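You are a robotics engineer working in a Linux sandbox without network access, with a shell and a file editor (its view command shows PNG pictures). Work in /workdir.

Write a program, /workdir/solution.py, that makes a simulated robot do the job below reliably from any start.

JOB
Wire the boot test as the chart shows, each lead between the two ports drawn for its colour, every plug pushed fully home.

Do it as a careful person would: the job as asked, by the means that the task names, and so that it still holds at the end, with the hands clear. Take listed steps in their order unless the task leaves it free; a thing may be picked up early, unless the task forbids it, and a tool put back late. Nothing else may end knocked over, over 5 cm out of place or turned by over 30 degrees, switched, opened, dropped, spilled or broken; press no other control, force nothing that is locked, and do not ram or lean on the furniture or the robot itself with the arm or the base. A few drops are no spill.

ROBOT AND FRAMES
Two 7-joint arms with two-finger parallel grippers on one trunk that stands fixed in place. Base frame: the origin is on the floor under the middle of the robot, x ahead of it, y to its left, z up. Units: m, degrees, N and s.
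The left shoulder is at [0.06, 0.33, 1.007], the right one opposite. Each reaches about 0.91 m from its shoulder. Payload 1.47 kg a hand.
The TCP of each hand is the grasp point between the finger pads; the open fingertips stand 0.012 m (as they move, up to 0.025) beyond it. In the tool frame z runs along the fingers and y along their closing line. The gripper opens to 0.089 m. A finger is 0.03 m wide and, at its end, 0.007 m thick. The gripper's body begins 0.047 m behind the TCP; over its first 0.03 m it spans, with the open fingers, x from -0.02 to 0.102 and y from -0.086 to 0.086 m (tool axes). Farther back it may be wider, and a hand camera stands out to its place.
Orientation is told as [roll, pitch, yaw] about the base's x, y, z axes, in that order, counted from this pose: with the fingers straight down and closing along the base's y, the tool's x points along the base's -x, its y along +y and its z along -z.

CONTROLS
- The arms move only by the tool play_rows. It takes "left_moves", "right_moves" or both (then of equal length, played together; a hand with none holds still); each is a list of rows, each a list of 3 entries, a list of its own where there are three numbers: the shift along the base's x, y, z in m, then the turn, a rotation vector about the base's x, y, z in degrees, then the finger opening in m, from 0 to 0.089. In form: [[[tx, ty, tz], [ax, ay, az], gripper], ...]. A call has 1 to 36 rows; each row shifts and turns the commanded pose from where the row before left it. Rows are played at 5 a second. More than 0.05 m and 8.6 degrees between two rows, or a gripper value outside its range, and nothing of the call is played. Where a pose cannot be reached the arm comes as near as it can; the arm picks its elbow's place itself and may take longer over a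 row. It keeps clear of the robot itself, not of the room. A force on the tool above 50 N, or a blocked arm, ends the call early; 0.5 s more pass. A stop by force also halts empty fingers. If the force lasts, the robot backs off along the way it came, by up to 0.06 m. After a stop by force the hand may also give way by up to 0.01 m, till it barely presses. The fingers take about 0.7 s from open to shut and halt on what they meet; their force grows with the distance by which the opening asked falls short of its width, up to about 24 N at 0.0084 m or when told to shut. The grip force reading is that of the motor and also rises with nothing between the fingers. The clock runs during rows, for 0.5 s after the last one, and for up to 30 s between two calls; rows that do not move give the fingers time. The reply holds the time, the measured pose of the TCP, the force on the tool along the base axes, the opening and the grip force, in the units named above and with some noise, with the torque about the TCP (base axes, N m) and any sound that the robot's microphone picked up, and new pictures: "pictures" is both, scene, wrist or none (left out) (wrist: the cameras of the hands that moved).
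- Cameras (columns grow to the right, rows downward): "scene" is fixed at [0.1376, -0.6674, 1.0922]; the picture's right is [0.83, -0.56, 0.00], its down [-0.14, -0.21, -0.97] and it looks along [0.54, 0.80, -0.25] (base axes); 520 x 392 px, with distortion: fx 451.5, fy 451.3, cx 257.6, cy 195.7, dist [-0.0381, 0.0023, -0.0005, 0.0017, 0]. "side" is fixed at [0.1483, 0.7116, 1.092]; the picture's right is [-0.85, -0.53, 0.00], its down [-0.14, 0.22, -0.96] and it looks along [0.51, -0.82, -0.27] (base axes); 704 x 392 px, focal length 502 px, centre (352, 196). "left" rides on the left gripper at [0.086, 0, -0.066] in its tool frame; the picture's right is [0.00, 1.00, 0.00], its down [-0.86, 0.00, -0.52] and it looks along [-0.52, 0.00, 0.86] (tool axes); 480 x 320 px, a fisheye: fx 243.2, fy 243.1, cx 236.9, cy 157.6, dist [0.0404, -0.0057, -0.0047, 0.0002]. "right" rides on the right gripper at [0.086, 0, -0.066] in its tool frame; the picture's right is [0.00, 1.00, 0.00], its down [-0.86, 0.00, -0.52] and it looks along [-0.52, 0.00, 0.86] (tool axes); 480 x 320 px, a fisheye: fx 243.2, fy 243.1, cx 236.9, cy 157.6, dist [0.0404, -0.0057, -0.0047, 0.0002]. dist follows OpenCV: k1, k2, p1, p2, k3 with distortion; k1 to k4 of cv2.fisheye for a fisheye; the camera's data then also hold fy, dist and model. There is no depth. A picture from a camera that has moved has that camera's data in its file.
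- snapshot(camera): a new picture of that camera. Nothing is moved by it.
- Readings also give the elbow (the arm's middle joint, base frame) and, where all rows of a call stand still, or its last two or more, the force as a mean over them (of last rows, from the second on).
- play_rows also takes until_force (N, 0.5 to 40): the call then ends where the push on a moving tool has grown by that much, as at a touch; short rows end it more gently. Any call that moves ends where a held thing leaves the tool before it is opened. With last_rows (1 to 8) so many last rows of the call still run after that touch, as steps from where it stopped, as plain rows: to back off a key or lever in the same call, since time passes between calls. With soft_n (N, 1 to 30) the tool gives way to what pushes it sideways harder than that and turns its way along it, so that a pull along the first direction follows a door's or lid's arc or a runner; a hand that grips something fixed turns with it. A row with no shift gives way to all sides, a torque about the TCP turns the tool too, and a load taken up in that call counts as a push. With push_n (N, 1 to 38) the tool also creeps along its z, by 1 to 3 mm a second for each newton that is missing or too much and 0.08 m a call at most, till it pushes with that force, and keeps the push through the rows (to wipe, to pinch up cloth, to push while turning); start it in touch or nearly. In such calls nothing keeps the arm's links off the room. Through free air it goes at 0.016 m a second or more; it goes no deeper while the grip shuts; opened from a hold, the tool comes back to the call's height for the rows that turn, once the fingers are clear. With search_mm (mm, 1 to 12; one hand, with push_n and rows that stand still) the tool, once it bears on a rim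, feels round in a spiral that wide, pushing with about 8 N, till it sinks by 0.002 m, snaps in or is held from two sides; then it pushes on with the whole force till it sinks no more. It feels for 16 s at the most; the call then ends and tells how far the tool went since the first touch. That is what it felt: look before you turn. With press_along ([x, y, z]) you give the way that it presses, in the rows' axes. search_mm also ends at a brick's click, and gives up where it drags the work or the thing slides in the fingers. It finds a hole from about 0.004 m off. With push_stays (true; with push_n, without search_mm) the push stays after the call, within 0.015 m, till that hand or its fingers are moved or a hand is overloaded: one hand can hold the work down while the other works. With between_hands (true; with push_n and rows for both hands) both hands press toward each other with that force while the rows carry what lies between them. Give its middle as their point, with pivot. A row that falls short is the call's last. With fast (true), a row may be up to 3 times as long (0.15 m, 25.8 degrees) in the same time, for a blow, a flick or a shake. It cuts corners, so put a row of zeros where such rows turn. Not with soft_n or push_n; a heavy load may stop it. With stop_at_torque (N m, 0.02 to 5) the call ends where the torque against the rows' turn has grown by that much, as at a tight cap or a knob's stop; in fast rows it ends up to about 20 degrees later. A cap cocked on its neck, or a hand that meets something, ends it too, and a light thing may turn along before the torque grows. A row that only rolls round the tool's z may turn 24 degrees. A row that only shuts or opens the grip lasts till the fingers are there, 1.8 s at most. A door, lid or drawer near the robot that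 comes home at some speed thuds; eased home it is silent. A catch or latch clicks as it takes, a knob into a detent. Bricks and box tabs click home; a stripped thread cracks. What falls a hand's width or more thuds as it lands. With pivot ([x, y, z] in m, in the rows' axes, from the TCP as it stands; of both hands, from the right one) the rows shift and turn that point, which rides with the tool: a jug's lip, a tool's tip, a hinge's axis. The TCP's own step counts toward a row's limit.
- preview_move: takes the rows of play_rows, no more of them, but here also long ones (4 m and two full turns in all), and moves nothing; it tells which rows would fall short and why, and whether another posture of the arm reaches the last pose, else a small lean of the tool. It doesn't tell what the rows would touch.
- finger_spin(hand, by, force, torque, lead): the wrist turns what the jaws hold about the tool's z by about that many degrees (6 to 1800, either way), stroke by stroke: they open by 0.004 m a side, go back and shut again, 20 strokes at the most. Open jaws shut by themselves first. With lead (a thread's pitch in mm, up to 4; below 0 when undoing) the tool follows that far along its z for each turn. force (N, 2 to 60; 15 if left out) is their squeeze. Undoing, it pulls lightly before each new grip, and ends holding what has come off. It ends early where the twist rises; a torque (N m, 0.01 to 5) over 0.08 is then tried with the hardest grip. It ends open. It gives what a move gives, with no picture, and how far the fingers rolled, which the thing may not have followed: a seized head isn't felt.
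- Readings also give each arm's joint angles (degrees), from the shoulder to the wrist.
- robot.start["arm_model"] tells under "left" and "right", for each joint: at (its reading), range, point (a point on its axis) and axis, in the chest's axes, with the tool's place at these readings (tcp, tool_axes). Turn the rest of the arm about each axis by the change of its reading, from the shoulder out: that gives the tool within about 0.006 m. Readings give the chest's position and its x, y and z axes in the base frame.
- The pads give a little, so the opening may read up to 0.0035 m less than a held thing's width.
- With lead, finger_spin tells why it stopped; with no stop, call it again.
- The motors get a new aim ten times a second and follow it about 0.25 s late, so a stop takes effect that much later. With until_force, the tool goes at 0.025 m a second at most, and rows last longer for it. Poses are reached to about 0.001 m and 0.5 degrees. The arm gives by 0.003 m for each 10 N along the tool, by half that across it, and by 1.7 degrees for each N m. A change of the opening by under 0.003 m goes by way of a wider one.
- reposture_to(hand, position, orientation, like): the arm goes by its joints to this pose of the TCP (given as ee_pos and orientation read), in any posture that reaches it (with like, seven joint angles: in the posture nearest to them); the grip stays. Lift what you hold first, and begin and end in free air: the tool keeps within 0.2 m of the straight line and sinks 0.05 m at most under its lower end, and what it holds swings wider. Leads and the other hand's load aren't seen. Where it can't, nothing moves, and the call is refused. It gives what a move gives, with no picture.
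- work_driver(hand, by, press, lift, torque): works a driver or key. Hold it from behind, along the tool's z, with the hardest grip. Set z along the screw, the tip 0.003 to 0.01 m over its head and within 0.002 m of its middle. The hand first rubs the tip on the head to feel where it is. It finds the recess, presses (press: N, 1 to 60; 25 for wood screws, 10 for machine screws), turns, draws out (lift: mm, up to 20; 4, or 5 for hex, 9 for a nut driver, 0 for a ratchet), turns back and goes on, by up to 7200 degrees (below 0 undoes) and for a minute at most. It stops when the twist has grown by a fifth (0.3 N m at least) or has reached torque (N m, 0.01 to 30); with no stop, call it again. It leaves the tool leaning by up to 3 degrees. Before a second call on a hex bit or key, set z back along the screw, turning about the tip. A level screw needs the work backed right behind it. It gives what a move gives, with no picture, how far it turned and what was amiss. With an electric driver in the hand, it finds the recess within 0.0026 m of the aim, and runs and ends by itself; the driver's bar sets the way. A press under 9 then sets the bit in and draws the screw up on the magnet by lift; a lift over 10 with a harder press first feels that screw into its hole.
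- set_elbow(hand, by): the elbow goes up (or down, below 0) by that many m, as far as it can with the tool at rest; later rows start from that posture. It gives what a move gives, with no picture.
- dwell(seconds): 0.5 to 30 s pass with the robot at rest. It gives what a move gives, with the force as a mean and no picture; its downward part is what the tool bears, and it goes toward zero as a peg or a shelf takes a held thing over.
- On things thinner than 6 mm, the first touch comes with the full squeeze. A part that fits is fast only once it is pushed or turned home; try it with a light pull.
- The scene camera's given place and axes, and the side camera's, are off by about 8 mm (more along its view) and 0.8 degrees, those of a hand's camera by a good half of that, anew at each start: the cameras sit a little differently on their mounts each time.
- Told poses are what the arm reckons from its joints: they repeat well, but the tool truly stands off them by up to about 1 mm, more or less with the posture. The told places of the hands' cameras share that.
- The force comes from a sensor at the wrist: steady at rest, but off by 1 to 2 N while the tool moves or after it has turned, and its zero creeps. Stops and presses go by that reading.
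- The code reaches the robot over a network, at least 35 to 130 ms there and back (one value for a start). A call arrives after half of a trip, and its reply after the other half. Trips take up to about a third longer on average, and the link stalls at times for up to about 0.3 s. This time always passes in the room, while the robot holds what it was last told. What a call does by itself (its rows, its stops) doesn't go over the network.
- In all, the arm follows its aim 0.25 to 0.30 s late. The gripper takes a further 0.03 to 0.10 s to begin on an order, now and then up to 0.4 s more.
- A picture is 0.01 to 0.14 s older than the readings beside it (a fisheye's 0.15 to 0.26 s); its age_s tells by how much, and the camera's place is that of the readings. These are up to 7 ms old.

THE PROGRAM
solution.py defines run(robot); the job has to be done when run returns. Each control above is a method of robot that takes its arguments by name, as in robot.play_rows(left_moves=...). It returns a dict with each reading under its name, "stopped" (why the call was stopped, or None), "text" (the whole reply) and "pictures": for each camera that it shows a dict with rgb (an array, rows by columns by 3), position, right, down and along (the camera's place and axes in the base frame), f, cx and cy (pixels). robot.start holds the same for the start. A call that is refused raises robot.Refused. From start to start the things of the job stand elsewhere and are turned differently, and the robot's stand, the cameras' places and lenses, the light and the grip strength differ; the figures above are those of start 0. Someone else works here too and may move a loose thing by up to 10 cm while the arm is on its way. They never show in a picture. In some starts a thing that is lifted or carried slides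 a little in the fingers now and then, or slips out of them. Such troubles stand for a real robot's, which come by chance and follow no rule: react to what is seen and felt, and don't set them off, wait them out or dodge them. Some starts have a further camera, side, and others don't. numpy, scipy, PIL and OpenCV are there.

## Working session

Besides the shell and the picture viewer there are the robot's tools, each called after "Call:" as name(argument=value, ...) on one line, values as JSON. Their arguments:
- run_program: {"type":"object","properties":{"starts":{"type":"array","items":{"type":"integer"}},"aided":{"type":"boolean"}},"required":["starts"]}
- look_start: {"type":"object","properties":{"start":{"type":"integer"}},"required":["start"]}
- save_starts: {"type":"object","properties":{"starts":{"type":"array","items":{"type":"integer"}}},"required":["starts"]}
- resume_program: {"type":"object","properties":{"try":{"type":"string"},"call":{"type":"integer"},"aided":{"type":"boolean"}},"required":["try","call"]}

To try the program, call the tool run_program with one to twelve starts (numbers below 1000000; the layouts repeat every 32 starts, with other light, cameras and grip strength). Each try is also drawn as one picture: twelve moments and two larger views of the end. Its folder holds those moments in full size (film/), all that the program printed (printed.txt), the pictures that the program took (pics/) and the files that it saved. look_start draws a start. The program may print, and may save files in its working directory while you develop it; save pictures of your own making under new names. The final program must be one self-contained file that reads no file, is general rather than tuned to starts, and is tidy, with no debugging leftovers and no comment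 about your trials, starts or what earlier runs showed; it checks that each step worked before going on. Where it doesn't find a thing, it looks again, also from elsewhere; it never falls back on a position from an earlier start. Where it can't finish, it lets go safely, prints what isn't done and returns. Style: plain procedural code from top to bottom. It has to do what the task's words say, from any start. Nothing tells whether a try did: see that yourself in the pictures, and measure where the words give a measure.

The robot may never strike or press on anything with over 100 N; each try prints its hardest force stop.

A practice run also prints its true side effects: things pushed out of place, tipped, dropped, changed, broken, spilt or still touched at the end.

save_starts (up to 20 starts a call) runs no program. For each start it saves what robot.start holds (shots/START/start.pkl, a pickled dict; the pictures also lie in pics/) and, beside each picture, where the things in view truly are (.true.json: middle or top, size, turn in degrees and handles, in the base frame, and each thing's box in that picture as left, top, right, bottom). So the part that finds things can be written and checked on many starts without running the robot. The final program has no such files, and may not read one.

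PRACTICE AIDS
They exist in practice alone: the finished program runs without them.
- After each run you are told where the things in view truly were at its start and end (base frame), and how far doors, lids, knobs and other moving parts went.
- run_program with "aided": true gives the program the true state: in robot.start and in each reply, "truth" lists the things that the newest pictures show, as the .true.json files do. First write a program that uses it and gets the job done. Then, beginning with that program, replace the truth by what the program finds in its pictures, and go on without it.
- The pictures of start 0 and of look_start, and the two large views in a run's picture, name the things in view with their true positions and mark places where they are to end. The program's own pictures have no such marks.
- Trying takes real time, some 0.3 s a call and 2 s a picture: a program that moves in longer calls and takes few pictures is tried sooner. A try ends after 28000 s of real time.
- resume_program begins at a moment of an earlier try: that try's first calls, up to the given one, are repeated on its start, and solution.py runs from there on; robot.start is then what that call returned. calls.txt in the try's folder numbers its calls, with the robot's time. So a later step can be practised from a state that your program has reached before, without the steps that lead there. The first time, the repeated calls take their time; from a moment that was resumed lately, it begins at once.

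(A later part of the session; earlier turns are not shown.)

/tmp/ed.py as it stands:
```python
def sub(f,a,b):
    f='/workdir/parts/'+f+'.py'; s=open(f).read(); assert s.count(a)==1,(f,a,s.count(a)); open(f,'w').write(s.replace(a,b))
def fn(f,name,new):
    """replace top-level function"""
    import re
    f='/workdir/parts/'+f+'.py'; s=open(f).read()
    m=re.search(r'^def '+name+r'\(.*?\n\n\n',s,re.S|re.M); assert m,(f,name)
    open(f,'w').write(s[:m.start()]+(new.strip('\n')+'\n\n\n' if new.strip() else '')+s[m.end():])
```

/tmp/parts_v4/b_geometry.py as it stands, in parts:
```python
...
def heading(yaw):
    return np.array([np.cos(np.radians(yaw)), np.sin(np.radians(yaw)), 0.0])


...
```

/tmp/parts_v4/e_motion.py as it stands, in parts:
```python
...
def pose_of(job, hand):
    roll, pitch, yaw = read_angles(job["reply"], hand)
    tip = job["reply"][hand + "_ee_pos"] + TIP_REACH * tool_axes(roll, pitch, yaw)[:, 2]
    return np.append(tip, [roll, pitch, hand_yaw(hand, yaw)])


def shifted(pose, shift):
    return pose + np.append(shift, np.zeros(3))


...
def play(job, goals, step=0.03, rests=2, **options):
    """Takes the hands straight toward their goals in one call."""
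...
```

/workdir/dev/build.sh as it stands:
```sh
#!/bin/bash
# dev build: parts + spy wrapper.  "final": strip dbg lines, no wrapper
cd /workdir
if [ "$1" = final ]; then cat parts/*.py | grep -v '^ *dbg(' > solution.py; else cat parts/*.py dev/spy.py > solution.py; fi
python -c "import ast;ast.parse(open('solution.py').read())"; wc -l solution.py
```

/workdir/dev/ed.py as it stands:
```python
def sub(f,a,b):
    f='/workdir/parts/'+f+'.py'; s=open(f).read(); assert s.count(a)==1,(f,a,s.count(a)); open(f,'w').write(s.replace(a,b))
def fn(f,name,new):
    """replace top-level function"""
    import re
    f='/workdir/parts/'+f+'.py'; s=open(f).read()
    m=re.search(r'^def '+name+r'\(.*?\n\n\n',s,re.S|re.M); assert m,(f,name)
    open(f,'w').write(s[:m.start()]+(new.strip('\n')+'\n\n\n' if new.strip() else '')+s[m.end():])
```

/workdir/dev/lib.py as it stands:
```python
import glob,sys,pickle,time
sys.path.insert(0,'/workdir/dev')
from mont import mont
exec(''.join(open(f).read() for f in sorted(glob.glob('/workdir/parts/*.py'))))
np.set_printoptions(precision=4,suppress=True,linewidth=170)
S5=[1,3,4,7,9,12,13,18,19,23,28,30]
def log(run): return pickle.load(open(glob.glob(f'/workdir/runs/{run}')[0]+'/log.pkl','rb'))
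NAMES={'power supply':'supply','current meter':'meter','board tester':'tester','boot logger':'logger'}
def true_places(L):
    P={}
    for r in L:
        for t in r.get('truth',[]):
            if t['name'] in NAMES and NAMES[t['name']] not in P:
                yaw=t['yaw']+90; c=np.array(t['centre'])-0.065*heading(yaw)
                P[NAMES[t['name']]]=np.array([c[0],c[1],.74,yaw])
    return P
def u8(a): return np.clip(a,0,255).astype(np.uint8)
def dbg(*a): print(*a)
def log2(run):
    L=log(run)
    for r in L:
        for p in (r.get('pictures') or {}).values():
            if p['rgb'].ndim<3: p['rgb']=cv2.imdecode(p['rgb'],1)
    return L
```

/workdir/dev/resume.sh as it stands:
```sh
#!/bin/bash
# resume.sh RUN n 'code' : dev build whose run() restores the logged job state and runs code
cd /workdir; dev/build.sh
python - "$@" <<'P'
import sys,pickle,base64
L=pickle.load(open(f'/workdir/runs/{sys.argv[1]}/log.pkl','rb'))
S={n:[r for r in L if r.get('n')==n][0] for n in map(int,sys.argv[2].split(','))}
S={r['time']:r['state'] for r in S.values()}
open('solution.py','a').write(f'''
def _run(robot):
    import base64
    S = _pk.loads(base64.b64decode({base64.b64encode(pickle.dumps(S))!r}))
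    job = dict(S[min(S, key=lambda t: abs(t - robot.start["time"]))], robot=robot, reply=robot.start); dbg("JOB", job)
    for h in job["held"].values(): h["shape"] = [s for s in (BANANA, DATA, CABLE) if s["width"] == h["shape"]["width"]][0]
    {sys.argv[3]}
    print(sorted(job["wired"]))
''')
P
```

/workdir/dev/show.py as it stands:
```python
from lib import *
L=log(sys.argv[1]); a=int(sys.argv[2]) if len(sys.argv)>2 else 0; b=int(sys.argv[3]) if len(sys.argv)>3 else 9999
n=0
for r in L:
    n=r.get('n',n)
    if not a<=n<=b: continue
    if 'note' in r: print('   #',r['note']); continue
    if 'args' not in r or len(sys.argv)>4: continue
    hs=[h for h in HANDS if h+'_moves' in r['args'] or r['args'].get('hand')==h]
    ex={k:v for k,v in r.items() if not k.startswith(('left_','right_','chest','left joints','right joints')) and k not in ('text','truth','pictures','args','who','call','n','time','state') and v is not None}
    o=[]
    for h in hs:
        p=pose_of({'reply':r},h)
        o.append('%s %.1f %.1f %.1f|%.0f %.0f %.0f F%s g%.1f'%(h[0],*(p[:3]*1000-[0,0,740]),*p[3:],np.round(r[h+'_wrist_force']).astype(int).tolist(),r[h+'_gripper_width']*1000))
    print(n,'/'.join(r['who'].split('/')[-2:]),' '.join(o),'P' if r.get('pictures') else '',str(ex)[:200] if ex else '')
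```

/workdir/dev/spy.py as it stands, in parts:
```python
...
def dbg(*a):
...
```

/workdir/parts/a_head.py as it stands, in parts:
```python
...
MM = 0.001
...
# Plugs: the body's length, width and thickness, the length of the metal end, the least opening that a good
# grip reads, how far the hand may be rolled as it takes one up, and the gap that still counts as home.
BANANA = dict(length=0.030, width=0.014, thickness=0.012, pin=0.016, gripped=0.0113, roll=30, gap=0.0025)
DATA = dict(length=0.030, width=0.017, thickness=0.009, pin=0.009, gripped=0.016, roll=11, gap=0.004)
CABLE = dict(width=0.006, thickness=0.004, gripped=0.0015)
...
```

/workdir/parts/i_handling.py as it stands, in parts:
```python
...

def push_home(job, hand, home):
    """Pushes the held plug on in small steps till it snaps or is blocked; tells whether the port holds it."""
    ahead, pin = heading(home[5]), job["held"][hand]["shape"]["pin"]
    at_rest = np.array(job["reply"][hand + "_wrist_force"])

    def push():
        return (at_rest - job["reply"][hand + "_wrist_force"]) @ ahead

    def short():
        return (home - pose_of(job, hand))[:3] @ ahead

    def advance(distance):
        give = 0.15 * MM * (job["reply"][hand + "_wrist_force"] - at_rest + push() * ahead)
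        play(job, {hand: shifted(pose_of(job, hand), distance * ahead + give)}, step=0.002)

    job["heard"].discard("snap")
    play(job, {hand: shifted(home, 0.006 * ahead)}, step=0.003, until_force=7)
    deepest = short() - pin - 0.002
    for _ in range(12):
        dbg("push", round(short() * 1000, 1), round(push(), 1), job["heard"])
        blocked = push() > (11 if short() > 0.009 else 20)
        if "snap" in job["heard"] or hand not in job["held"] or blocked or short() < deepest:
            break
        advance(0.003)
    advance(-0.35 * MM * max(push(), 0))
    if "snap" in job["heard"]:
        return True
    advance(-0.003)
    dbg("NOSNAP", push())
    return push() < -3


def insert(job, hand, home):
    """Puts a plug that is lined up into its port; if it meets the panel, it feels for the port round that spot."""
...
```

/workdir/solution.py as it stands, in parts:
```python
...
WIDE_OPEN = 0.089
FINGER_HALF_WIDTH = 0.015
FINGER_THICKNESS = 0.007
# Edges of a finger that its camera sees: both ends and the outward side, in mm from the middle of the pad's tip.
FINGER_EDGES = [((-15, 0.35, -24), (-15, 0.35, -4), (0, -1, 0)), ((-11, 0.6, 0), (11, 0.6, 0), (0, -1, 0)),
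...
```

```bash
cd /workdir/dev; cat > /tmp/e.py <<'P'
from ed import *
fn('i_handling','push_home','''def push_home(job, hand, home):
    """Pushes the held plug on in small steps till it snaps or is blocked; tells whether the port holds it."""
    ahead, shape = heading(home[5]), job["held"][hand]["shape"]
    at_rest = np.array(job["reply"][hand + "_wrist_force"])

    def push():
        return (at_rest - job["reply"][hand + "_wrist_force"]) @ ahead

    def short():
        return (home - pose_of(job, hand))[:3] @ ahead

    def advance(distance):
        give = 0.15 * MM * (job["reply"][hand + "_wrist_force"] - at_rest + push() * ahead)
        play(job, {hand: shifted(pose_of(job, hand), distance * ahead + give)}, step=0.002)

    job["heard"].discard("snap")
    play(job, {hand: shifted(home, 0.006 * ahead)}, step=0.003, until_force=7)
    touch = short()
    for _ in range(12):
        dbg("push", round(short() * 1000, 1), round(push(), 1), job["heard"])
        if "snap" in job["heard"] or hand not in job["held"] or push() > 20 or touch - short() > shape["pin"] + 0.002:
            break
        if touch > shape["rim"] and touch - short() < 0.003 and push() > 5:
            # The tip stands on the panel; a harder push would twist the plug in the fingers.
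            return False
        advance(0.003)
    advance(-0.35 * MM * max(push(), 0))
    if "snap" in job["heard"]:
        return True
    advance(-0.003)
    dbg("NOSNAP", push())
    return push() < -3
''')
sub('a_head','''# grip reads, how far the hand may be rolled as it takes one up, and the gap that still counts as home.
BANANA = dict(length=0.030, width=0.014, thickness=0.012, pin=0.016, gripped=0.0113, roll=30, gap=0.0025)
DATA = dict(length=0.030, width=0.017, thickness=0.009, pin=0.009, gripped=0.016, roll=11, gap=0.004)''',
'''# grip reads, how far the hand may be rolled as it takes one up, the gap that still counts as home, and the
# gap beyond which a touch is on the port's rim.
BANANA = dict(length=0.030, width=0.014, thickness=0.012, pin=0.016, gripped=0.0113, roll=30, gap=0.0025, rim=0.008)
DATA = dict(length=0.030, width=0.017, thickness=0.009, pin=0.009, gripped=0.016, roll=11, gap=0.004, rim=0.011)''')
P
python /tmp/e.py; cd ..; python dev/u1.py '01[678]*' 2>&1 | cut -c1-200 | head -40; dev/resume.sh 018_start108 108,186,232 '(hand, hold), = job["held"].items(); print(insert(job, hand, home_pose(job, hand, hold))); rest(job); print(check_ports(job)); rest(job); print(check_ports(job))'
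```

```text
BAN 206 204 touch [ 1.9  2.6  4.5 13.4 15.3] peak before snap [ 4.6  5.8  9.9 12.6 18.4] n [4. 4. 4. 7. 8.]
  e [array([-2.2, -1.8, -0.1,  1.6,  2.2]), array([-1.7, -1.1,  0. ,  1.1,  1.6]), array([-1.4, -1.2,  0.6,  2.4,  3.5])] [86. 89. 90. 91. 92.]
   016_start71 [-0.1, -0.5, -1.3] 90.0 True [[15.3, 0.9], [15.1, 6.7], [14.7, 13.4], [6.6, 2.6], [5.7, 5.5], [4.1, 9.3], [1.1, 9.3], [-0.7, 11.8]]
   016_start71 [0.2, -0.1, -1.3] 90.0 True [[14.5, 0.5], [11.8, 2.0], [9.0, 2.6], [6.1, 4.9], [5.2, 7.9], [2.4, 8.1], [0.0, 10.4]]
   016_start71 [1.3, 0.1, -1.2] 83.0 False [[17.1, 1.0], [16.8, 6.7], [16.6, 14.8], [16.2, 22.8], [15.1, 24.2], [13.1, 25.7], [11.4, 26.9]]
   016_start71 [-2.9, 0.3, 1.5] 90.0 False [[12.0, 0.9], [11.8, 7.5], [11.8, 14.4], [11.1, 20.8], [9.0, 18.6], [8.7, 25.1], [7.5, 27.4]]
   016_start72 [-1.3, -0.0, 0.2] 90.0 True [[13.0, -0.4], [10.5, 1.4], [7.8, 1.4], [5.6, 3.1], [4.0, 7.8], [1.2, 6.8], [-0.6, 12.0]]
   016_start75 [0.2, -1.1, -1.4] 90.0 True [[14.1, 0.4], [14.1, 4.9], [9.1, 2.5], [6.4, 3.7], [5.4, 6.1], [3.8, 9.9], [-0.1, 7.9]]
   017_start71 [-0.1, 0.3, -1.0] 90.0 True [[14.0, 0.1], [12.0, 2.9], [9.1, 2.9], [6.9, 4.9], [5.1, 7.8], [2.0, 8.2]]
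   017_start77 [-0.8, -0.5, 1.0] 88.0 True [[13.3, -1.0], [10.2, 0.2], [8.1, 0.4], [5.5, 3.3], [4.2, 5.8], [1.4, 5.2], [-1.2, 7.6]]
   017_start85 [-1.2, 0.8, -0.2] 90.0 True [[12.9, 1.5], [9.3, 2.5], [7.5, 3.0], [4.8, 4.5], [3.7, 7.7], [0.3, 8.4], [-1.7, 10.9]]
   018_start96 [-1.0, -0.7, -0.7] 90.0 True [[13.4, -0.5], [11.5, 1.0], [8.0, 2.0], [5.9, 3.8], [4.3, 7.9], [0.9, 6.7], [-0.6, 10.4]]
DATA 67 67 touch [0.8 1.6 4.1 8.5 8.7] peak before snap [ 6.6  7.1 10.1 12.9 13.1] n [4.  4.  4.  5.7 6. ]
  e [array([-3.5, -3.1, -1.2,  1.6,  2. ]), array([-1.4, -1.3,  0. ,  1.1,  1.2]), array([-2.1, -1.3,  0.6,  2.4,  2.8])] [83. 88. 90. 94. 94.]
   016_start69 [-1.4, 0.1, 0.6] 92.0 True [[8.7, -0.0], [6.9, 3.1], [5.4, 5.9], [4.0, 9.1], [0.3, 7.9]]
   016_start72 [-0.2, 0.1, -0.2] 90.0 True [[8.5, 0.8], [7.0, 3.5], [5.3, 6.9], [3.9, 10.8], [0.4, 9.3]]
   016_start73 [-0.5, 0.6, 1.8] 83.0 True [[8.5, -1.1], [7.2, 2.2], [5.4, 6.4], [4.3, 10.1], [0.9, 8.2]]
   017_start78 [-1.2, 0.2, 1.2] 90.0 True [[8.1, -0.7], [6.5, 1.9], [4.7, 4.8], [3.7, 8.0], [0.3, 7.5]]
1425 solution.py
```

Call:
resume_program(try="018_start108", call=108, aided=true)

```text
start 108: the program ran to its end; ended at 286 s after 20 calls; force stops 0; side effects: none; picture: runs/022_start108/film.png
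truly, at the start (base frame, m): red lead middle [0.644, 0.052, 0.743]; red plug middle [0.633, 0.217, 0.746], turned 1.0 degrees; red plug middle [0.673, -0.111, 0.75], turned -165.0 degrees; yellow lead middle [0.672, -0.102, 0.742]; yellow plug middle [0.675, 0.064, 0.746], turned -1.0 degrees; yellow plug middle [0.668, -0.268, 0.746], turned 179.0 degrees; white lead middle [0.626, -0.04, 0.742]; white plug middle [0.607, 0.122, 0.744], turned 8.0 degrees; white plug middle [0.649, -0.2, 0.744], turned -169.0 degrees; black lead middle [0.574, -0.056, 0.742]; black plug middle [0.584, 0.189, 0.746], turned -2.0 degrees; black plug middle [0.564, -0.302, 0.746], turned 178.0 degrees; power supply middle [0.765, 0.195, 0.795], turned -90.0 degrees; current meter middle [0.765, 0.062, 0.788], turned -90.0 degrees
truly, at the end (base frame, m): red lead middle [0.599, 0.131, 0.769]; red plug middle [0.693, 0.167, 0.782], turned -90.0 degrees; red plug middle [0.693, 0.09, 0.782], turned -90.0 degrees; yellow lead middle [0.672, -0.102, 0.742]; yellow plug middle [0.675, 0.065, 0.746], turned -2.0 degrees; yellow plug middle [0.668, -0.268, 0.746], turned 178.0 degrees; white lead middle [0.51, -0.217, 0.742]; white plug middle [0.524, -0.055, 0.744], turned -7.0 degrees; white plug middle [0.501, -0.379, 0.744], turned 176.0 degrees; black lead middle [0.568, -0.048, 0.742]; black plug middle [0.517, 0.194, 0.746], turned 12.0 degrees; black plug middle [0.618, -0.29, 0.746], turned -168.0 degrees; boot logger middle [0.765, -0.231, 0.788], turned -90.0 degrees; current meter middle [0.765, 0.062, 0.788], turned -90.0 degrees; power supply middle [0.765, 0.195, 0.795], turned -90.0 degrees; address label middle [0.73, -0.385, 0.815], turned -90.0 degrees
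True
{'supply +', 'meter IN'}
{'supply +', 'meter IN'}
['meter IN', 'supply +']
```

Call:
resume_program(try="018_start108", call=186, aided=true)

```text
start 108: the program ran to its end; ended at 457 s after 32 calls; force stops 0; side effects: none; picture: runs/023_start108/film.png
truly, at the start (base frame, m): red lead middle [0.644, 0.052, 0.743]; red plug middle [0.633, 0.217, 0.746], turned 1.0 degrees; red plug middle [0.673, -0.111, 0.75], turned -165.0 degrees; yellow lead middle [0.672, -0.102, 0.742]; yellow plug middle [0.675, 0.064, 0.746], turned -1.0 degrees; yellow plug middle [0.668, -0.268, 0.746], turned 179.0 degrees; white lead middle [0.626, -0.04, 0.742]; white plug middle [0.607, 0.122, 0.744], turned 8.0 degrees; white plug middle [0.649, -0.2, 0.744], turned -169.0 degrees; black lead middle [0.574, -0.056, 0.742]; black plug middle [0.584, 0.189, 0.746], turned -2.0 degrees; black plug middle [0.564, -0.302, 0.746], turned 178.0 degrees; power supply middle [0.765, 0.195, 0.795], turned -90.0 degrees; current meter middle [0.765, 0.062, 0.788], turned -90.0 degrees
truly, at the end (base frame, m): red lead middle [0.602, 0.128, 0.792]; red plug middle [0.693, 0.166, 0.782], turned -90.0 degrees; red plug middle [0.694, 0.089, 0.782], turned -90.0 degrees; yellow lead middle [0.672, -0.102, 0.742]; yellow plug middle [0.675, 0.065, 0.746], turned -2.0 degrees; yellow plug middle [0.668, -0.268, 0.746], turned 178.0 degrees; white lead middle [0.51, -0.217, 0.742]; white plug middle [0.524, -0.055, 0.744], turned -7.0 degrees; white plug middle [0.501, -0.379, 0.744], turned 176.0 degrees; black lead middle [0.566, -0.048, 0.742]; black plug middle [0.516, 0.194, 0.746], turned 9.0 degrees; black plug middle [0.618, -0.29, 0.746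], turned -168.0 degrees; boot logger middle [0.765, -0.231, 0.788], turned -90.0 degrees; current meter middle [0.766, 0.061, 0.788], turned -90.0 degrees; power supply middle [0.765, 0.195, 0.795], turned -90.0 degrees; address label middle [0.73, -0.385, 0.815], turned -90.0 degrees
truly, parts that move: brown mailer left inner wall turns from 90 (shut) to 0 (open) degrees: -0 at the start, -0 to -0 on the way, -0 at the end
True
{'supply +'}
{'meter IN', 'supply +'}
['meter IN', 'supply +']
```

```bash
cd /workdir; for r in 022 023; do python dev/show.py ${r}_start108 0 80 notes 2>/dev/null | cut -c1-150 | head -40; done
```

```text
   # inhand right meter IN [20.0, 0.0, 0.0] [-2.8, -2.1, 4.9] -91.0 92 0.0123
   # port meter IN 0.6658 [-0.9395, -0.1396]
   # push 12.1 0.4 set()
   # push 12.0 7.6 set()
   # push 2.2 -2.7 set()
   # push 2.3 4.3 set()
   # push 1.8 8.9 set()
   # push -1.6 9.4 set()
   # push -3.3 12.8 {'snap'}
   # rear supply + 29.3 [12.0, 12.0, 12.0, 11.0, 5.0, 5.0, 3.0, 3.0, 3.0, 3.0, 3.0, 3.0]
   # rear meter IN 29.8 [12.0, 13.0, 13.0, 11.0, 6.0, 5.0, 4.0, 3.0, 3.0, 3.0, 3.0, 3.0]
   # rear supply + 29.4 [13.0, 12.0, 12.0, 11.0, 6.0, 5.0, 3.0, 4.0, 3.0, 3.0, 4.0, 3.0]
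   # rear meter IN 29.9 [13.0, 13.0, 13.0, 12.0, 6.0, 5.0, 4.0, 3.0, 3.0, 3.0, 3.0, 4.0]
   # cpu 2.2987
   # inhand left meter IN [-0.0, 0.0, 0.0] [-1.3, 0.0, 4.7] -90.0 99 0.0137
   # port meter IN 0.5881 [-1.1181, 0.3079]
   # push 12.3 1.0 set()
   # push 12.2 7.8 set()
   # push 6.8 -1.8 set()
   # push 6.9 5.3 set()
   # push 6.3 9.9 set()
   # push 3.9 9.1 set()
   # push 3.6 17.2 set()
   # push 3.6 21.6 set()
   # NOSNAP -5.3961
   # rear supply + 28.9 [13.0, 13.0, 12.0, 10.0, 5.0, 5.0, 4.0, 3.0, 3.0, 3.0, 3.0, 3.0]
   # rear meter IN 35.0 [13.0, 13.0, 13.0, 13.0, 12.0, 7.0, 5.0, 4.0, 3.0, 3.0, 4.0, 3.0]
   # PRESS meter IN 0.005
   # push 2.7 -2.7 set()
   # push 2.7 4.0 set()
   # push 2.4 11.1 set()
   # push -1.3 8.1 {'snap'}
   # rear supply + 29.0 [12.0, 12.0, 12.0, 11.0, 5.0, 5.0, 4.0, 4.0, 3.0, 3.0, 3.0, 3.0]
   # rear meter IN 28.8 [13.0, 13.0, 13.0, 11.0, 6.0, 5.0, 4.0, 3.0, 3.0, 4.0, 3.0, 3.0]
   # cpu 2.1856
```

```bash
cd /workdir; cat parts/c_panels.py parts/f_calibrate.py
```

```text
# ---------------------------------------------------------------- instruments
# An instrument's place is [x, y, z, yaw]: the middle of its panel's foot, and the way into its ports.

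def panel_point(place, right, height, depth=0.0):
    return place[:3] + MM * (right * heading(place[3] - 90) + height * UP + depth * heading(place[3]))


def draw_panel(name, area, step):
    """A drawing of a part (middle and half sizes) of a panel, at step mm a pixel."""
    panel = PANELS[name]
    right, height = np.meshgrid(area[0] + step * np.arange(-int(area[2] / step), int(area[2] / step) + 1),
                                area[1] - step * np.arange(-int(area[3] / step), int(area[3] / step) + 1))
    boxes = list(panel["boxes"])
    for at in panel["slots"]:
        boxes += [(at, PORT_HEIGHT, 10, 9.7, PALE), (at, PORT_HEIGHT, 6.8, 2.9, DARK)]
    shapes = [(np.maximum(abs(right - u) - a, abs(height - v) - b), colour) for u, v, a, b, colour in boxes]
    for at, colour in panel["discs"]:
        radius = np.hypot(right - at, height - PORT_HEIGHT)
        shapes += [(radius - 10, colour), (radius - 3.3, (115, 122, 135)), (radius - 2.4, DARK)]
    image = np.zeros(right.shape + (3,)) + panel["colour"]
    for distance, colour in shapes:
        image += np.clip(0.5 - distance / max(step, 1.0), 0, 1)[..., None] * (colour - image)
    return image.astype(np.float32)


def match_panel(view, name, place, area, step, reach, by_colour=False):
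    """Scores for a part of a panel shifted by up to reach (down, right; mm) from where it is expected."""
    drawing = draw_panel(name, area, step)
    shape = np.array(drawing.shape[:2]) + 2 * (np.array(reach) / step).astype(int)
    corner = panel_point(place, area[0] - step * (shape[1] // 2), area[1] + step * (shape[0] // 2))
    points = grid(corner, -step * MM * UP, step * MM * heading(place[3] - 90), shape)
    image = sample(view["rgb"], project(view, points))
    scores = cv2.matchTemplate(image, drawing, cv2.TM_CCOEFF_NORMED)
    if by_colour:
        scores += 3 * np.minimum(cv2.matchTemplate(image, drawing, cv2.TM_CCORR_NORMED) - 0.93, 0)
    return scores


def agree(maps):
    """The mean of several cameras' scores, each free to shift a little, since the cameras sit a little off."""
    if len(maps) == 1:
        return maps[0]
    penalty = -0.01 * np.sum((np.indices((9, 9)) - 4) ** 2, 0)
    return np.mean([ndimage.grey_dilation(scores, structure=penalty) for scores in maps], 0)


def search_panel(views, name, guess, depths, yaws, reach, step):
    """The best score and place of a whole panel near a guess, as all the views agree on it."""
    half, height = PANELS[name]["size"]
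    area = (0, height / 2, half - 2, height / 2 - 3)
    found = []
    for depth, yaw in itertools.product(depths, yaws):
        place = np.append(panel_point(guess, 0, 0, depth), guess[3] + yaw)
        scores = agree([match_panel(view, name, place, area, step, reach, True) for view in views])
        score, cell = peak(scores)
        down, right = step * (cell - np.array(scores.shape) // 2)
        found.append((score, np.append(panel_point(place, right, -down), place[3])))
    return max(found, key=lambda item: item[0])


def sight_marks(view, places, reach):
    """The panels' marks that a view shows well: (instrument, mark, pixel)."""
    clear, camera = clear_sight(view), camera_pose(view)[0]
    sightings, step = [], 0.4
    for name, place in places.items():
        for mark in PANELS[name]["marks"]:
            outline = [[panel_point(place, mark[0] + a * mark[2], mark[1] + b * mark[3])
                        for a in (-1, 0, 1)] for b in (-1, 0, 1)]
            line = outline[1][1] - camera
            if (line @ heading(place[3]) < 0.45 * np.linalg.norm(line)
                    or sample(clear, project(view, outline), cv2.INTER_NEAREST).min() < 1):
                continue
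            scores = match_panel(view, name, place, mark, step, (reach, reach))
            score, cell = peak(scores)
            down, right = step * (cell - np.array(scores.shape) // 2)
            if score > 0.7 and max(abs(down), abs(right)) < reach - 2 * step:
                sightings.append((name, mark, project(view, panel_point(place, mark[0] + right, mark[1] - down))))
    return sightings


def mark_errors(view, sightings, places):
    points = [panel_point(places[name], *mark[:2]) for name, mark, _ in sightings]
    pixels = [pixel for _, _, pixel in sightings]
    return (project(view, np.reshape(points, (-1, 3))) - np.reshape(pixels, (-1, 2))).ravel()


def sight_finger_edges(view):
    """Points on the outline of the open fingers: (point in the tool frame, normal, pixel)."""
    half, tip = view["opening"] / 2, fingertip_reach(view["opening"])
    brightness = view["rgb"].mean(2)
    offsets = np.arange(-6, 6.1, 0.25)
    sightings = []
    for side, (first, last, outward) in itertools.product((1, -1), FINGER_EDGES):
        mirror = np.array([1, side, 1])
        for spot in np.linspace(first, last, 4):
            point = (spot * MM + [0, half, tip]) * mirror
            nearby = point + 1e-5 * mirror * [[0, 0, 0], np.subtract(last, first), outward]
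            pixel, ahead, outside = project(view, from_tool(view, nearby))
            normal = (ahead - pixel)[::-1] * [1, -1] / np.linalg.norm(ahead - pixel)
            normal *= np.sign(normal @ (outside - pixel))
            profile = sample(brightness, (pixel + offsets[:, None] * normal)[None])[0]
            _, (cell,) = peak(ndimage.gaussian_filter1d(profile, 3, order=1))
            if profile[-6:].min() > 1.8 * profile[:6].max() + 10 and 8 < cell < len(offsets) - 9:
                sightings.append((point, normal, pixel + (offsets[0] + 0.25 * cell) * normal))
    return sightings


def edge_errors(view, sightings):
    points, normals, pixels = (np.array(column) for column in zip(*sightings))
    return np.sum((project(view, from_tool(view, points)) - pixels) * normals, 1)


# ---------------------------------------------------------------- finding the instruments

def row_middle(places):
    """The point on the bench below the middle of the row of panels."""
    meter = places["meter"]
    return np.array([meter[0], meter[1] - 0.12, meter[2]])


def find_panel(views, name, guess):
    """The rough place of a panel that stands on the bench near a point."""
    guess = np.append(guess[:3], 0)
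    found = [search_panel([view], name, guess, range(-120, 61, 10), range(-18, 19, 9), (12, 150), 3.0) + (view,)
             for view in views]
    _, place, view = max(found, key=lambda item: item[0])
    place[2] = guess[2]
    return search_panel([view], name, place, range(-20, 21, 2), range(-12, 13, 3), (0, 20), 2.0)[1]


def adjust(job, views, edge_views, reach):
    """Fits the cameras' mounts and the instruments' places to what the views show."""
    places, mounts = job["places"], job["mounts"]
    marks = [(view, sight_marks(view, places, reach)) for view in views]
    edges = [(view, sight_finger_edges(view)) for view in edge_views]

    def errors(x):
        mounts["left"][:], mounts["right"][:] = x[:6] * MOUNT_SPREAD, x[6:12] * MOUNT_SPREAD
        for name, change in zip(places, x[13:].reshape(-1, 3)):
            places[name] = guesses[name] + [change[0] * MM, change[1] * MM, x[12] * MM, change[2]]
        return np.concatenate([mark_errors(view, seen, places) for view, seen in marks]
                              + [edge_errors(view, seen) for view, seen in edges if seen]
                              + [0.2 * x[:12], 0.005 * x[12:]])

    guesses = dict(places)
    fit = least_squares(errors, np.zeros(13 + 3 * len(places)), loss="soft_l1", f_scale=0.3)
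    return np.median(np.abs(errors(fit.x)))


def misplaced(job, views):
    """The instruments with open ports that the views don't show where they are thought to stand."""
    names = []
    for name in sorted({PORTS[port][0] for port in PORTS if port not in job["wired"]}):
        places = {name: job["places"][name]}
        errors = np.concatenate([mark_errors(view, sight_marks(view, places, 5), places) for view in views])
        if not len(errors) or np.median(np.linalg.norm(errors.reshape(-1, 2), axis=1)) > 2:
            dbg("MOVED", name, errors)
            names.append(name)
    return names


def calibrate(job, names):
    """Finds these instruments and how the hand cameras sit on their mounts; tells whether that worked."""
    places, guesses = job["places"], dict(job["places"])
    for overview in OVERVIEWS:
        views = look(job, both_hands(row_middle(guesses), *overview))
        places.update({name: find_panel(views, name, guesses[name]) for name in names})
        adjust(job, views, [], 12)
        if np.linalg.norm((places["meter"] - guesses["meter"])[:3]) < 0.04:
            for stand in CLOSE_LOOKS:
                views += look(job, both_hands(row_middle(places), *stand))
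            adjust(job, views, [], 12)
            if adjust(job, views, views[-2:], 4) < 0.5 and not misplaced(job, views):
                return True
        places.update(guesses)
    return False


def find_instruments(job):
    """Finds the meter, and then the row that it stands in; tells whether that worked."""
    for back, aside in ((0, 0), (0.08, 0.12), (0.08, -0.12), (-0.06, 0)):
        views = look(job, both_hands(FIRST_LOOK + [-back, aside, 0], 0, 0.17, 0, -25, 0))
        guess = np.append(FIRST_LOOK + [0.23, aside, -0.22], 0)
        score, meter = search_panel(views, "meter", guess, range(-200, 201, 10), [0], (100, 500), 3.0)
        job["places"] = {name: np.append(panel_point(meter, right, 0), 0) for name, right in ROW.items()}
        if score > 0.55 and calibrate(job, PANELS):
            return True
    return False
```

```bash
cd /workdir; cat parts/d_leads.py; dev/build.sh final; awk 'length>120{print FILENAME": "FNR": "length}' solution.py; python - <<'P'
import ast,re,collections
s=open('solution.py').read(); t=ast.parse(s)
names=collections.Counter(n.id for n in ast.walk(t) if isinstance(n,ast.Name) and isinstance(n.ctx,ast.Load))
for n in t.body:
    if isinstance(n,ast.FunctionDef):
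        if not names[n.name]: print('unused fn',n.name)
        loads={m.id for m in ast.walk(n) if isinstance(m,ast.Name) and isinstance(m.ctx,ast.Load)}
        for a in n.args.args:
            if a.arg not in loads: print('unused arg',n.name,a.arg)
        for m in ast.walk(n):
            if isinstance(m,ast.Name) and isinstance(m.ctx,ast.Store) and m.id not in loads and m.id!='_': print('unused var',n.name,m.id)
    elif isinstance(n,ast.Assign):
        for m in ast.walk(n.targets[0]):
            if isinstance(m,ast.Name) and not names[m.id]: print('unused const',m.id)
print('dbg' in s)
P
```

```text
# ---------------------------------------------------------------- leads
# A plan is the bench seen from above, 1 mm a cell: rows run along x, columns along y.

def to_cells(plan, points):
    return (np.asarray(points)[..., :2] - plan["origin"][:2]) / MM


def read_plan(plan, layer, points):
    cells = to_cells(plan, points)
    return ndimage.map_coordinates(layer, [cells[..., 0], cells[..., 1]], np.float32, order=1, mode="nearest")


def plug_area(plug, along, across):
    """Points beside a plug, given in mm from its body's middle."""
    ahead, aside = np.meshgrid(along, across, indexing="ij")
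    return plug["at"] + MM * (ahead[..., None] * heading(plug["yaw"]) + aside[..., None] * heading(plug["yaw"] + 90))


def case_corners(name, place, margin=0.0):
    half, height = PANELS[name]["size"]
    corners = box_corners((-half - margin, half + margin), (0, height + margin), (-margin, CASE_DEPTH))
    return np.array([panel_point(place, *corner) for corner in corners])


def disc(diameter):
    return cv2.getStructuringElement(cv2.MORPH_ELLIPSE, (diameter, diameter))


def split_colours(image, seen):
    """Where the bench is, and how much of each cell each lead's colour covers."""
    red, green, blue = cv2.split(cv2.GaussianBlur(image, (0, 0), 0.8))
    bluish = seen & (blue > 1.5 * red + 15) & (green > 1.25 * red + 5) & (green > 0.42 * blue)
    bare = cv2.erode(bluish.astype(np.uint8), disc(7)).astype(np.float32)
    bench = cv2.morphologyEx(np.pad(cv2.dilate(bare, disc(7)), 25), cv2.MORPH_CLOSE, np.ones((45, 45)))
    bench = (cv2.erode(bench, disc(9))[25:-25, 25:-25] > 0) & seen
    total, weight = 1e-6 * np.float32(BENCH_COLOUR), 1e-6
    for size, share in ((21, 1.0), (81, 0.02)):
        total = total + share * cv2.blur(image * bare[..., None], (size, size))
        weight = weight + share * cv2.blur(bare, (size, size))[..., None]
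    ground = total / weight
    light = ground[..., :2].sum(2) / sum(BENCH_COLOUR[:2])
    # Any lead hides more of the bench's blue than a shadow does. Its blurred edges count with its middle.
    hidden = 1 - (blue - red) / (ground[..., 2] - ground[..., 0])
    unclipped = bluish & (blue < 245)
    cast = np.sqrt((blue[unclipped].sum() + 5) / (red[unclipped].sum() + 2))
    warm, ruddy, bright = blue < 0.43 * cast * red, red - green > green - blue, red > 105 * light
    kinds = dict(red=warm & ruddy, yellow=warm & ~ruddy, white=~warm & bright, black=~warm & ~bright)
    votes = {name: cv2.GaussianBlur(kind * (hidden > 0.5) * hidden, (0, 0), 1.5) for name, kind in kinds.items()}
    most, cover = np.max(list(votes.values()), 0, initial=0.02), {}
    for name, colour in SHADES.items():
        contrast = np.minimum(light[..., None] * np.float32(colour), 255) - ground
        share = np.sum((image - ground) * contrast, 2) / np.sum(contrast ** 2, 2)
        if name == "black":
            share = 2.2 * np.maximum(share, hidden) - 1
        cover[name] = np.clip(share, 0, 1) * (votes[name] == most) * bench
    return bench, cover


def make_plan(views, solids, origin, shape):
    """Joins views into one plan; each cell comes from the nearest camera that sees the bench there."""
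    plan = dict(origin=origin, bench=np.zeros(shape, bool), image=np.zeros(shape + (3,), np.float32),
                cover={name: np.zeros(shape, np.float32) for name in WIRING})
    points = grid(origin, [MM, 0, 0], [0, MM, 0], shape)
    nearest = np.full(shape, np.inf)
    for view in views:
        camera, pixels = camera_pose(view)[0], project(view, points)
        seen = sample(clear_sight(view), pixels, cv2.INTER_NEAREST)
        for corners in solids:
            drop = np.maximum(camera[2] - corners[:, 2:], 0.01)
            paint_hull(seen, to_cells(plan, camera + (corners - camera) * (camera[2] - origin[2]) / drop)[:, ::-1], 0)
        image = sample(view["rgb"], pixels)
        bench, cover = split_colours(image, seen > 0)
        distance = np.linalg.norm(points - camera, axis=2)
        use = bench & (distance < nearest)
        nearest[use], plan["bench"][use], plan["image"][use] = distance[use], True, image[use]
        for name in WIRING:
            plan["cover"][name][use] = cover[name][use]
    return plan


def fit_plug(plan, colour, at):
    """Fits a plug's body to the patch of its colour near a point; the cable tells which end is the rear."""
    cover, shape = plan["cover"][colour], PLUGS[colour]
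    points = plug_area(dict(at=at, yaw=0), np.arange(-30, 31), np.arange(-30, 31))
    patch = np.clip(read_plan(plan, cover, points) * 2 - 0.5, 0, 1)

    def body(x):
        offsets = (points - at) / MM - [x[0], x[1], 0]
        ends = shape["length"] / MM / 2 + 2 - abs(offsets @ heading(x[2]))
        sides = shape["width"] / MM / 2 + 0.5 - abs(offsets @ heading(x[2] + 90))
        return np.clip(0.5 + ends / 4, 0, 1) * np.clip(0.5 + sides / 3, 0, 1)

    guesses = [np.append(shift * heading(yaw)[:2], yaw) for yaw in range(0, 180, 15) for shift in (-8, 0, 8)]
    guess = max(guesses, key=lambda x: np.sum(body(x) * patch))
    x = least_squares(lambda x: (body(x) - patch).ravel(), guess, x_scale=[1, 1, 4]).x
    ways = [dict(colour=colour, shape=shape, at=at + [x[0] * MM, x[1] * MM, 0], yaw=wrap(x[2] + flip),
                 slant=0, score=np.sum(body(x) * patch) / np.sum(body(x))) for flip in (0, 180)]

    def tail(plug):
        near = read_plan(plan, cover, plug_area(plug, np.arange(-30, -20), np.arange(-4, 5)))
        far = read_plan(plan, cover, plug_area(plug, np.arange(-46, -35), np.arange(-14, 15)))
        return near.max(1).mean() * (0.5 + far.max(1).mean())

    return max(ways, key=tail)


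def find_plugs(plan, colour):
    """The plugs of a colour that lie on the bench, the clearest first."""
    thick = cv2.filter2D(np.clip(plan["cover"][colour] * 2 - 0.5, 0, 1), -1, disc(15) / disc(15).sum())
    thick = cv2.GaussianBlur(thick, (0, 0), 2)
    plugs = []
    for _ in range(6):
        row, column = np.unravel_index(np.argmax(thick), thick.shape)
        if thick[row, column] < 0.45:
            break
        plug = fit_plug(plan, colour, plan["origin"] + [row * MM, column * MM, 0])
        cv2.circle(thick, (int(column), int(row)), 18, 0, -1)
        if plug["score"] > 0.55 and all(np.linalg.norm(plug["at"] - other["at"]) > 0.014 for other in plugs):
            plugs.append(plug)
    return sorted(plugs, key=lambda plug: -plug["score"])


def pieces_of(mask, least):
    """Numbers the connected patches of a mask, leaving out the small ones."""
    _, labels, stats, _ = cv2.connectedComponentsWithStats(mask.astype(np.uint8))
    return labels * (stats[labels, cv2.CC_STAT_AREA] >= least)


def lead_mask(plan, colour):
    solid = cv2.morphologyEx((plan["cover"][colour] > 0.4).astype(np.uint8), cv2.MORPH_OPEN, np.ones((2, 2)))
    return pieces_of(solid, 60) > 0


def trace_cable(plan, plug, length):
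    """Follows a lead back from a plug's middle, as far as it is seen; gives its points, TRACE_STEP apart."""
    mask, cover = plan["leads"][plug["colour"]], plan["cover"][plug["colour"]]
    gain = (cv2.GaussianBlur(cover * mask + 0.3 * (sum(plan["cover"].values()) - cover), (0, 0), 1.5)
            - 20 * np.minimum(distance_to(mask), 0.015))
    paths = (plug["at"] - TRACE_STEP * np.arange(6)[:, None] * heading(plug["yaw"]))[None]
    yaws, scores, turns = np.radians([plug["yaw"] + 180]), np.zeros(1), np.radians([-14, -5, 0, 5, 14])
    while paths.shape[1] * TRACE_STEP < length:
        yaws, paths = (yaws[:, None] + turns).ravel(), np.repeat(paths, len(turns), 0)
        points = paths[:, -1] + TRACE_STEP * np.stack([np.cos(yaws), np.sin(yaws), 0 * yaws], 1)
        scores = (scores[:, None] - 2 * turns ** 2).ravel() + read_plan(plan, gain, points)
        order = np.argsort(-scores)
        _, distinct = np.unique(np.c_[points / 0.0015, yaws / 0.15][order].round(), axis=0, return_index=True)
        keep = order[np.sort(distinct)[:200]]
        paths, yaws, scores = np.concatenate([paths, points[:, None]], 1)[keep], yaws[keep], scores[keep]
    return paths[0][:np.flatnonzero(read_plan(plan, cover * mask, paths[0]) > 0.3).max(initial=5) + 1]


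def middle_line(plan, plugs):
    """Points along a lead, 1 mm apart, as traced from its loose plugs."""
    paths = [trace_cable(plan, plug, 1.1 * SPANS[plug["colour"]] / len(plugs)) for plug in plugs]
    steps = [np.linspace(first, last, 4, endpoint=False) for path in paths for first, last in zip(path, path[1:])]
    return np.reshape(steps, (-1, 3))


def lies_on(plan, leads, upper, lower):
    """Whether one lead lies on another: where the two meet, it hides more of the other than it is hidden."""
    def shown(top, bottom):
        line = leads[bottom]["line"]
        meeting = line[cKDTree(leads[top]["line"]).query(line)[0] < 0.008]
        return read_plan(plan, plan["cover"][top] * plan["leads"][top], meeting).sum()

    return shown(upper, lower) > max(shown(lower, upper), 0.5)


def distance_to(mask):
    return np.minimum(cv2.distanceTransform((mask == 0).astype(np.uint8), cv2.DIST_L2, 5) * MM, 1.0)


1360 solution.py
unused const FINGER_HALF_WIDTH
unused const FINGER_THICKNESS
unused fn run
False
```

```bash
cd /workdir/dev; cat > /tmp/e.py <<'P'
from ed import *
sub('a_head','''FINGER_HALF_WIDTH = 0.015
FINGER_THICKNESS = 0.007
''','')
P
python /tmp/e.py; cd ..; dev/build.sh final; rm -rf /tmp/parts_v5; cp -r parts /tmp/parts_v5; cp solution.py /tmp/solution_v5.py
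```

```text
1358 solution.py
```

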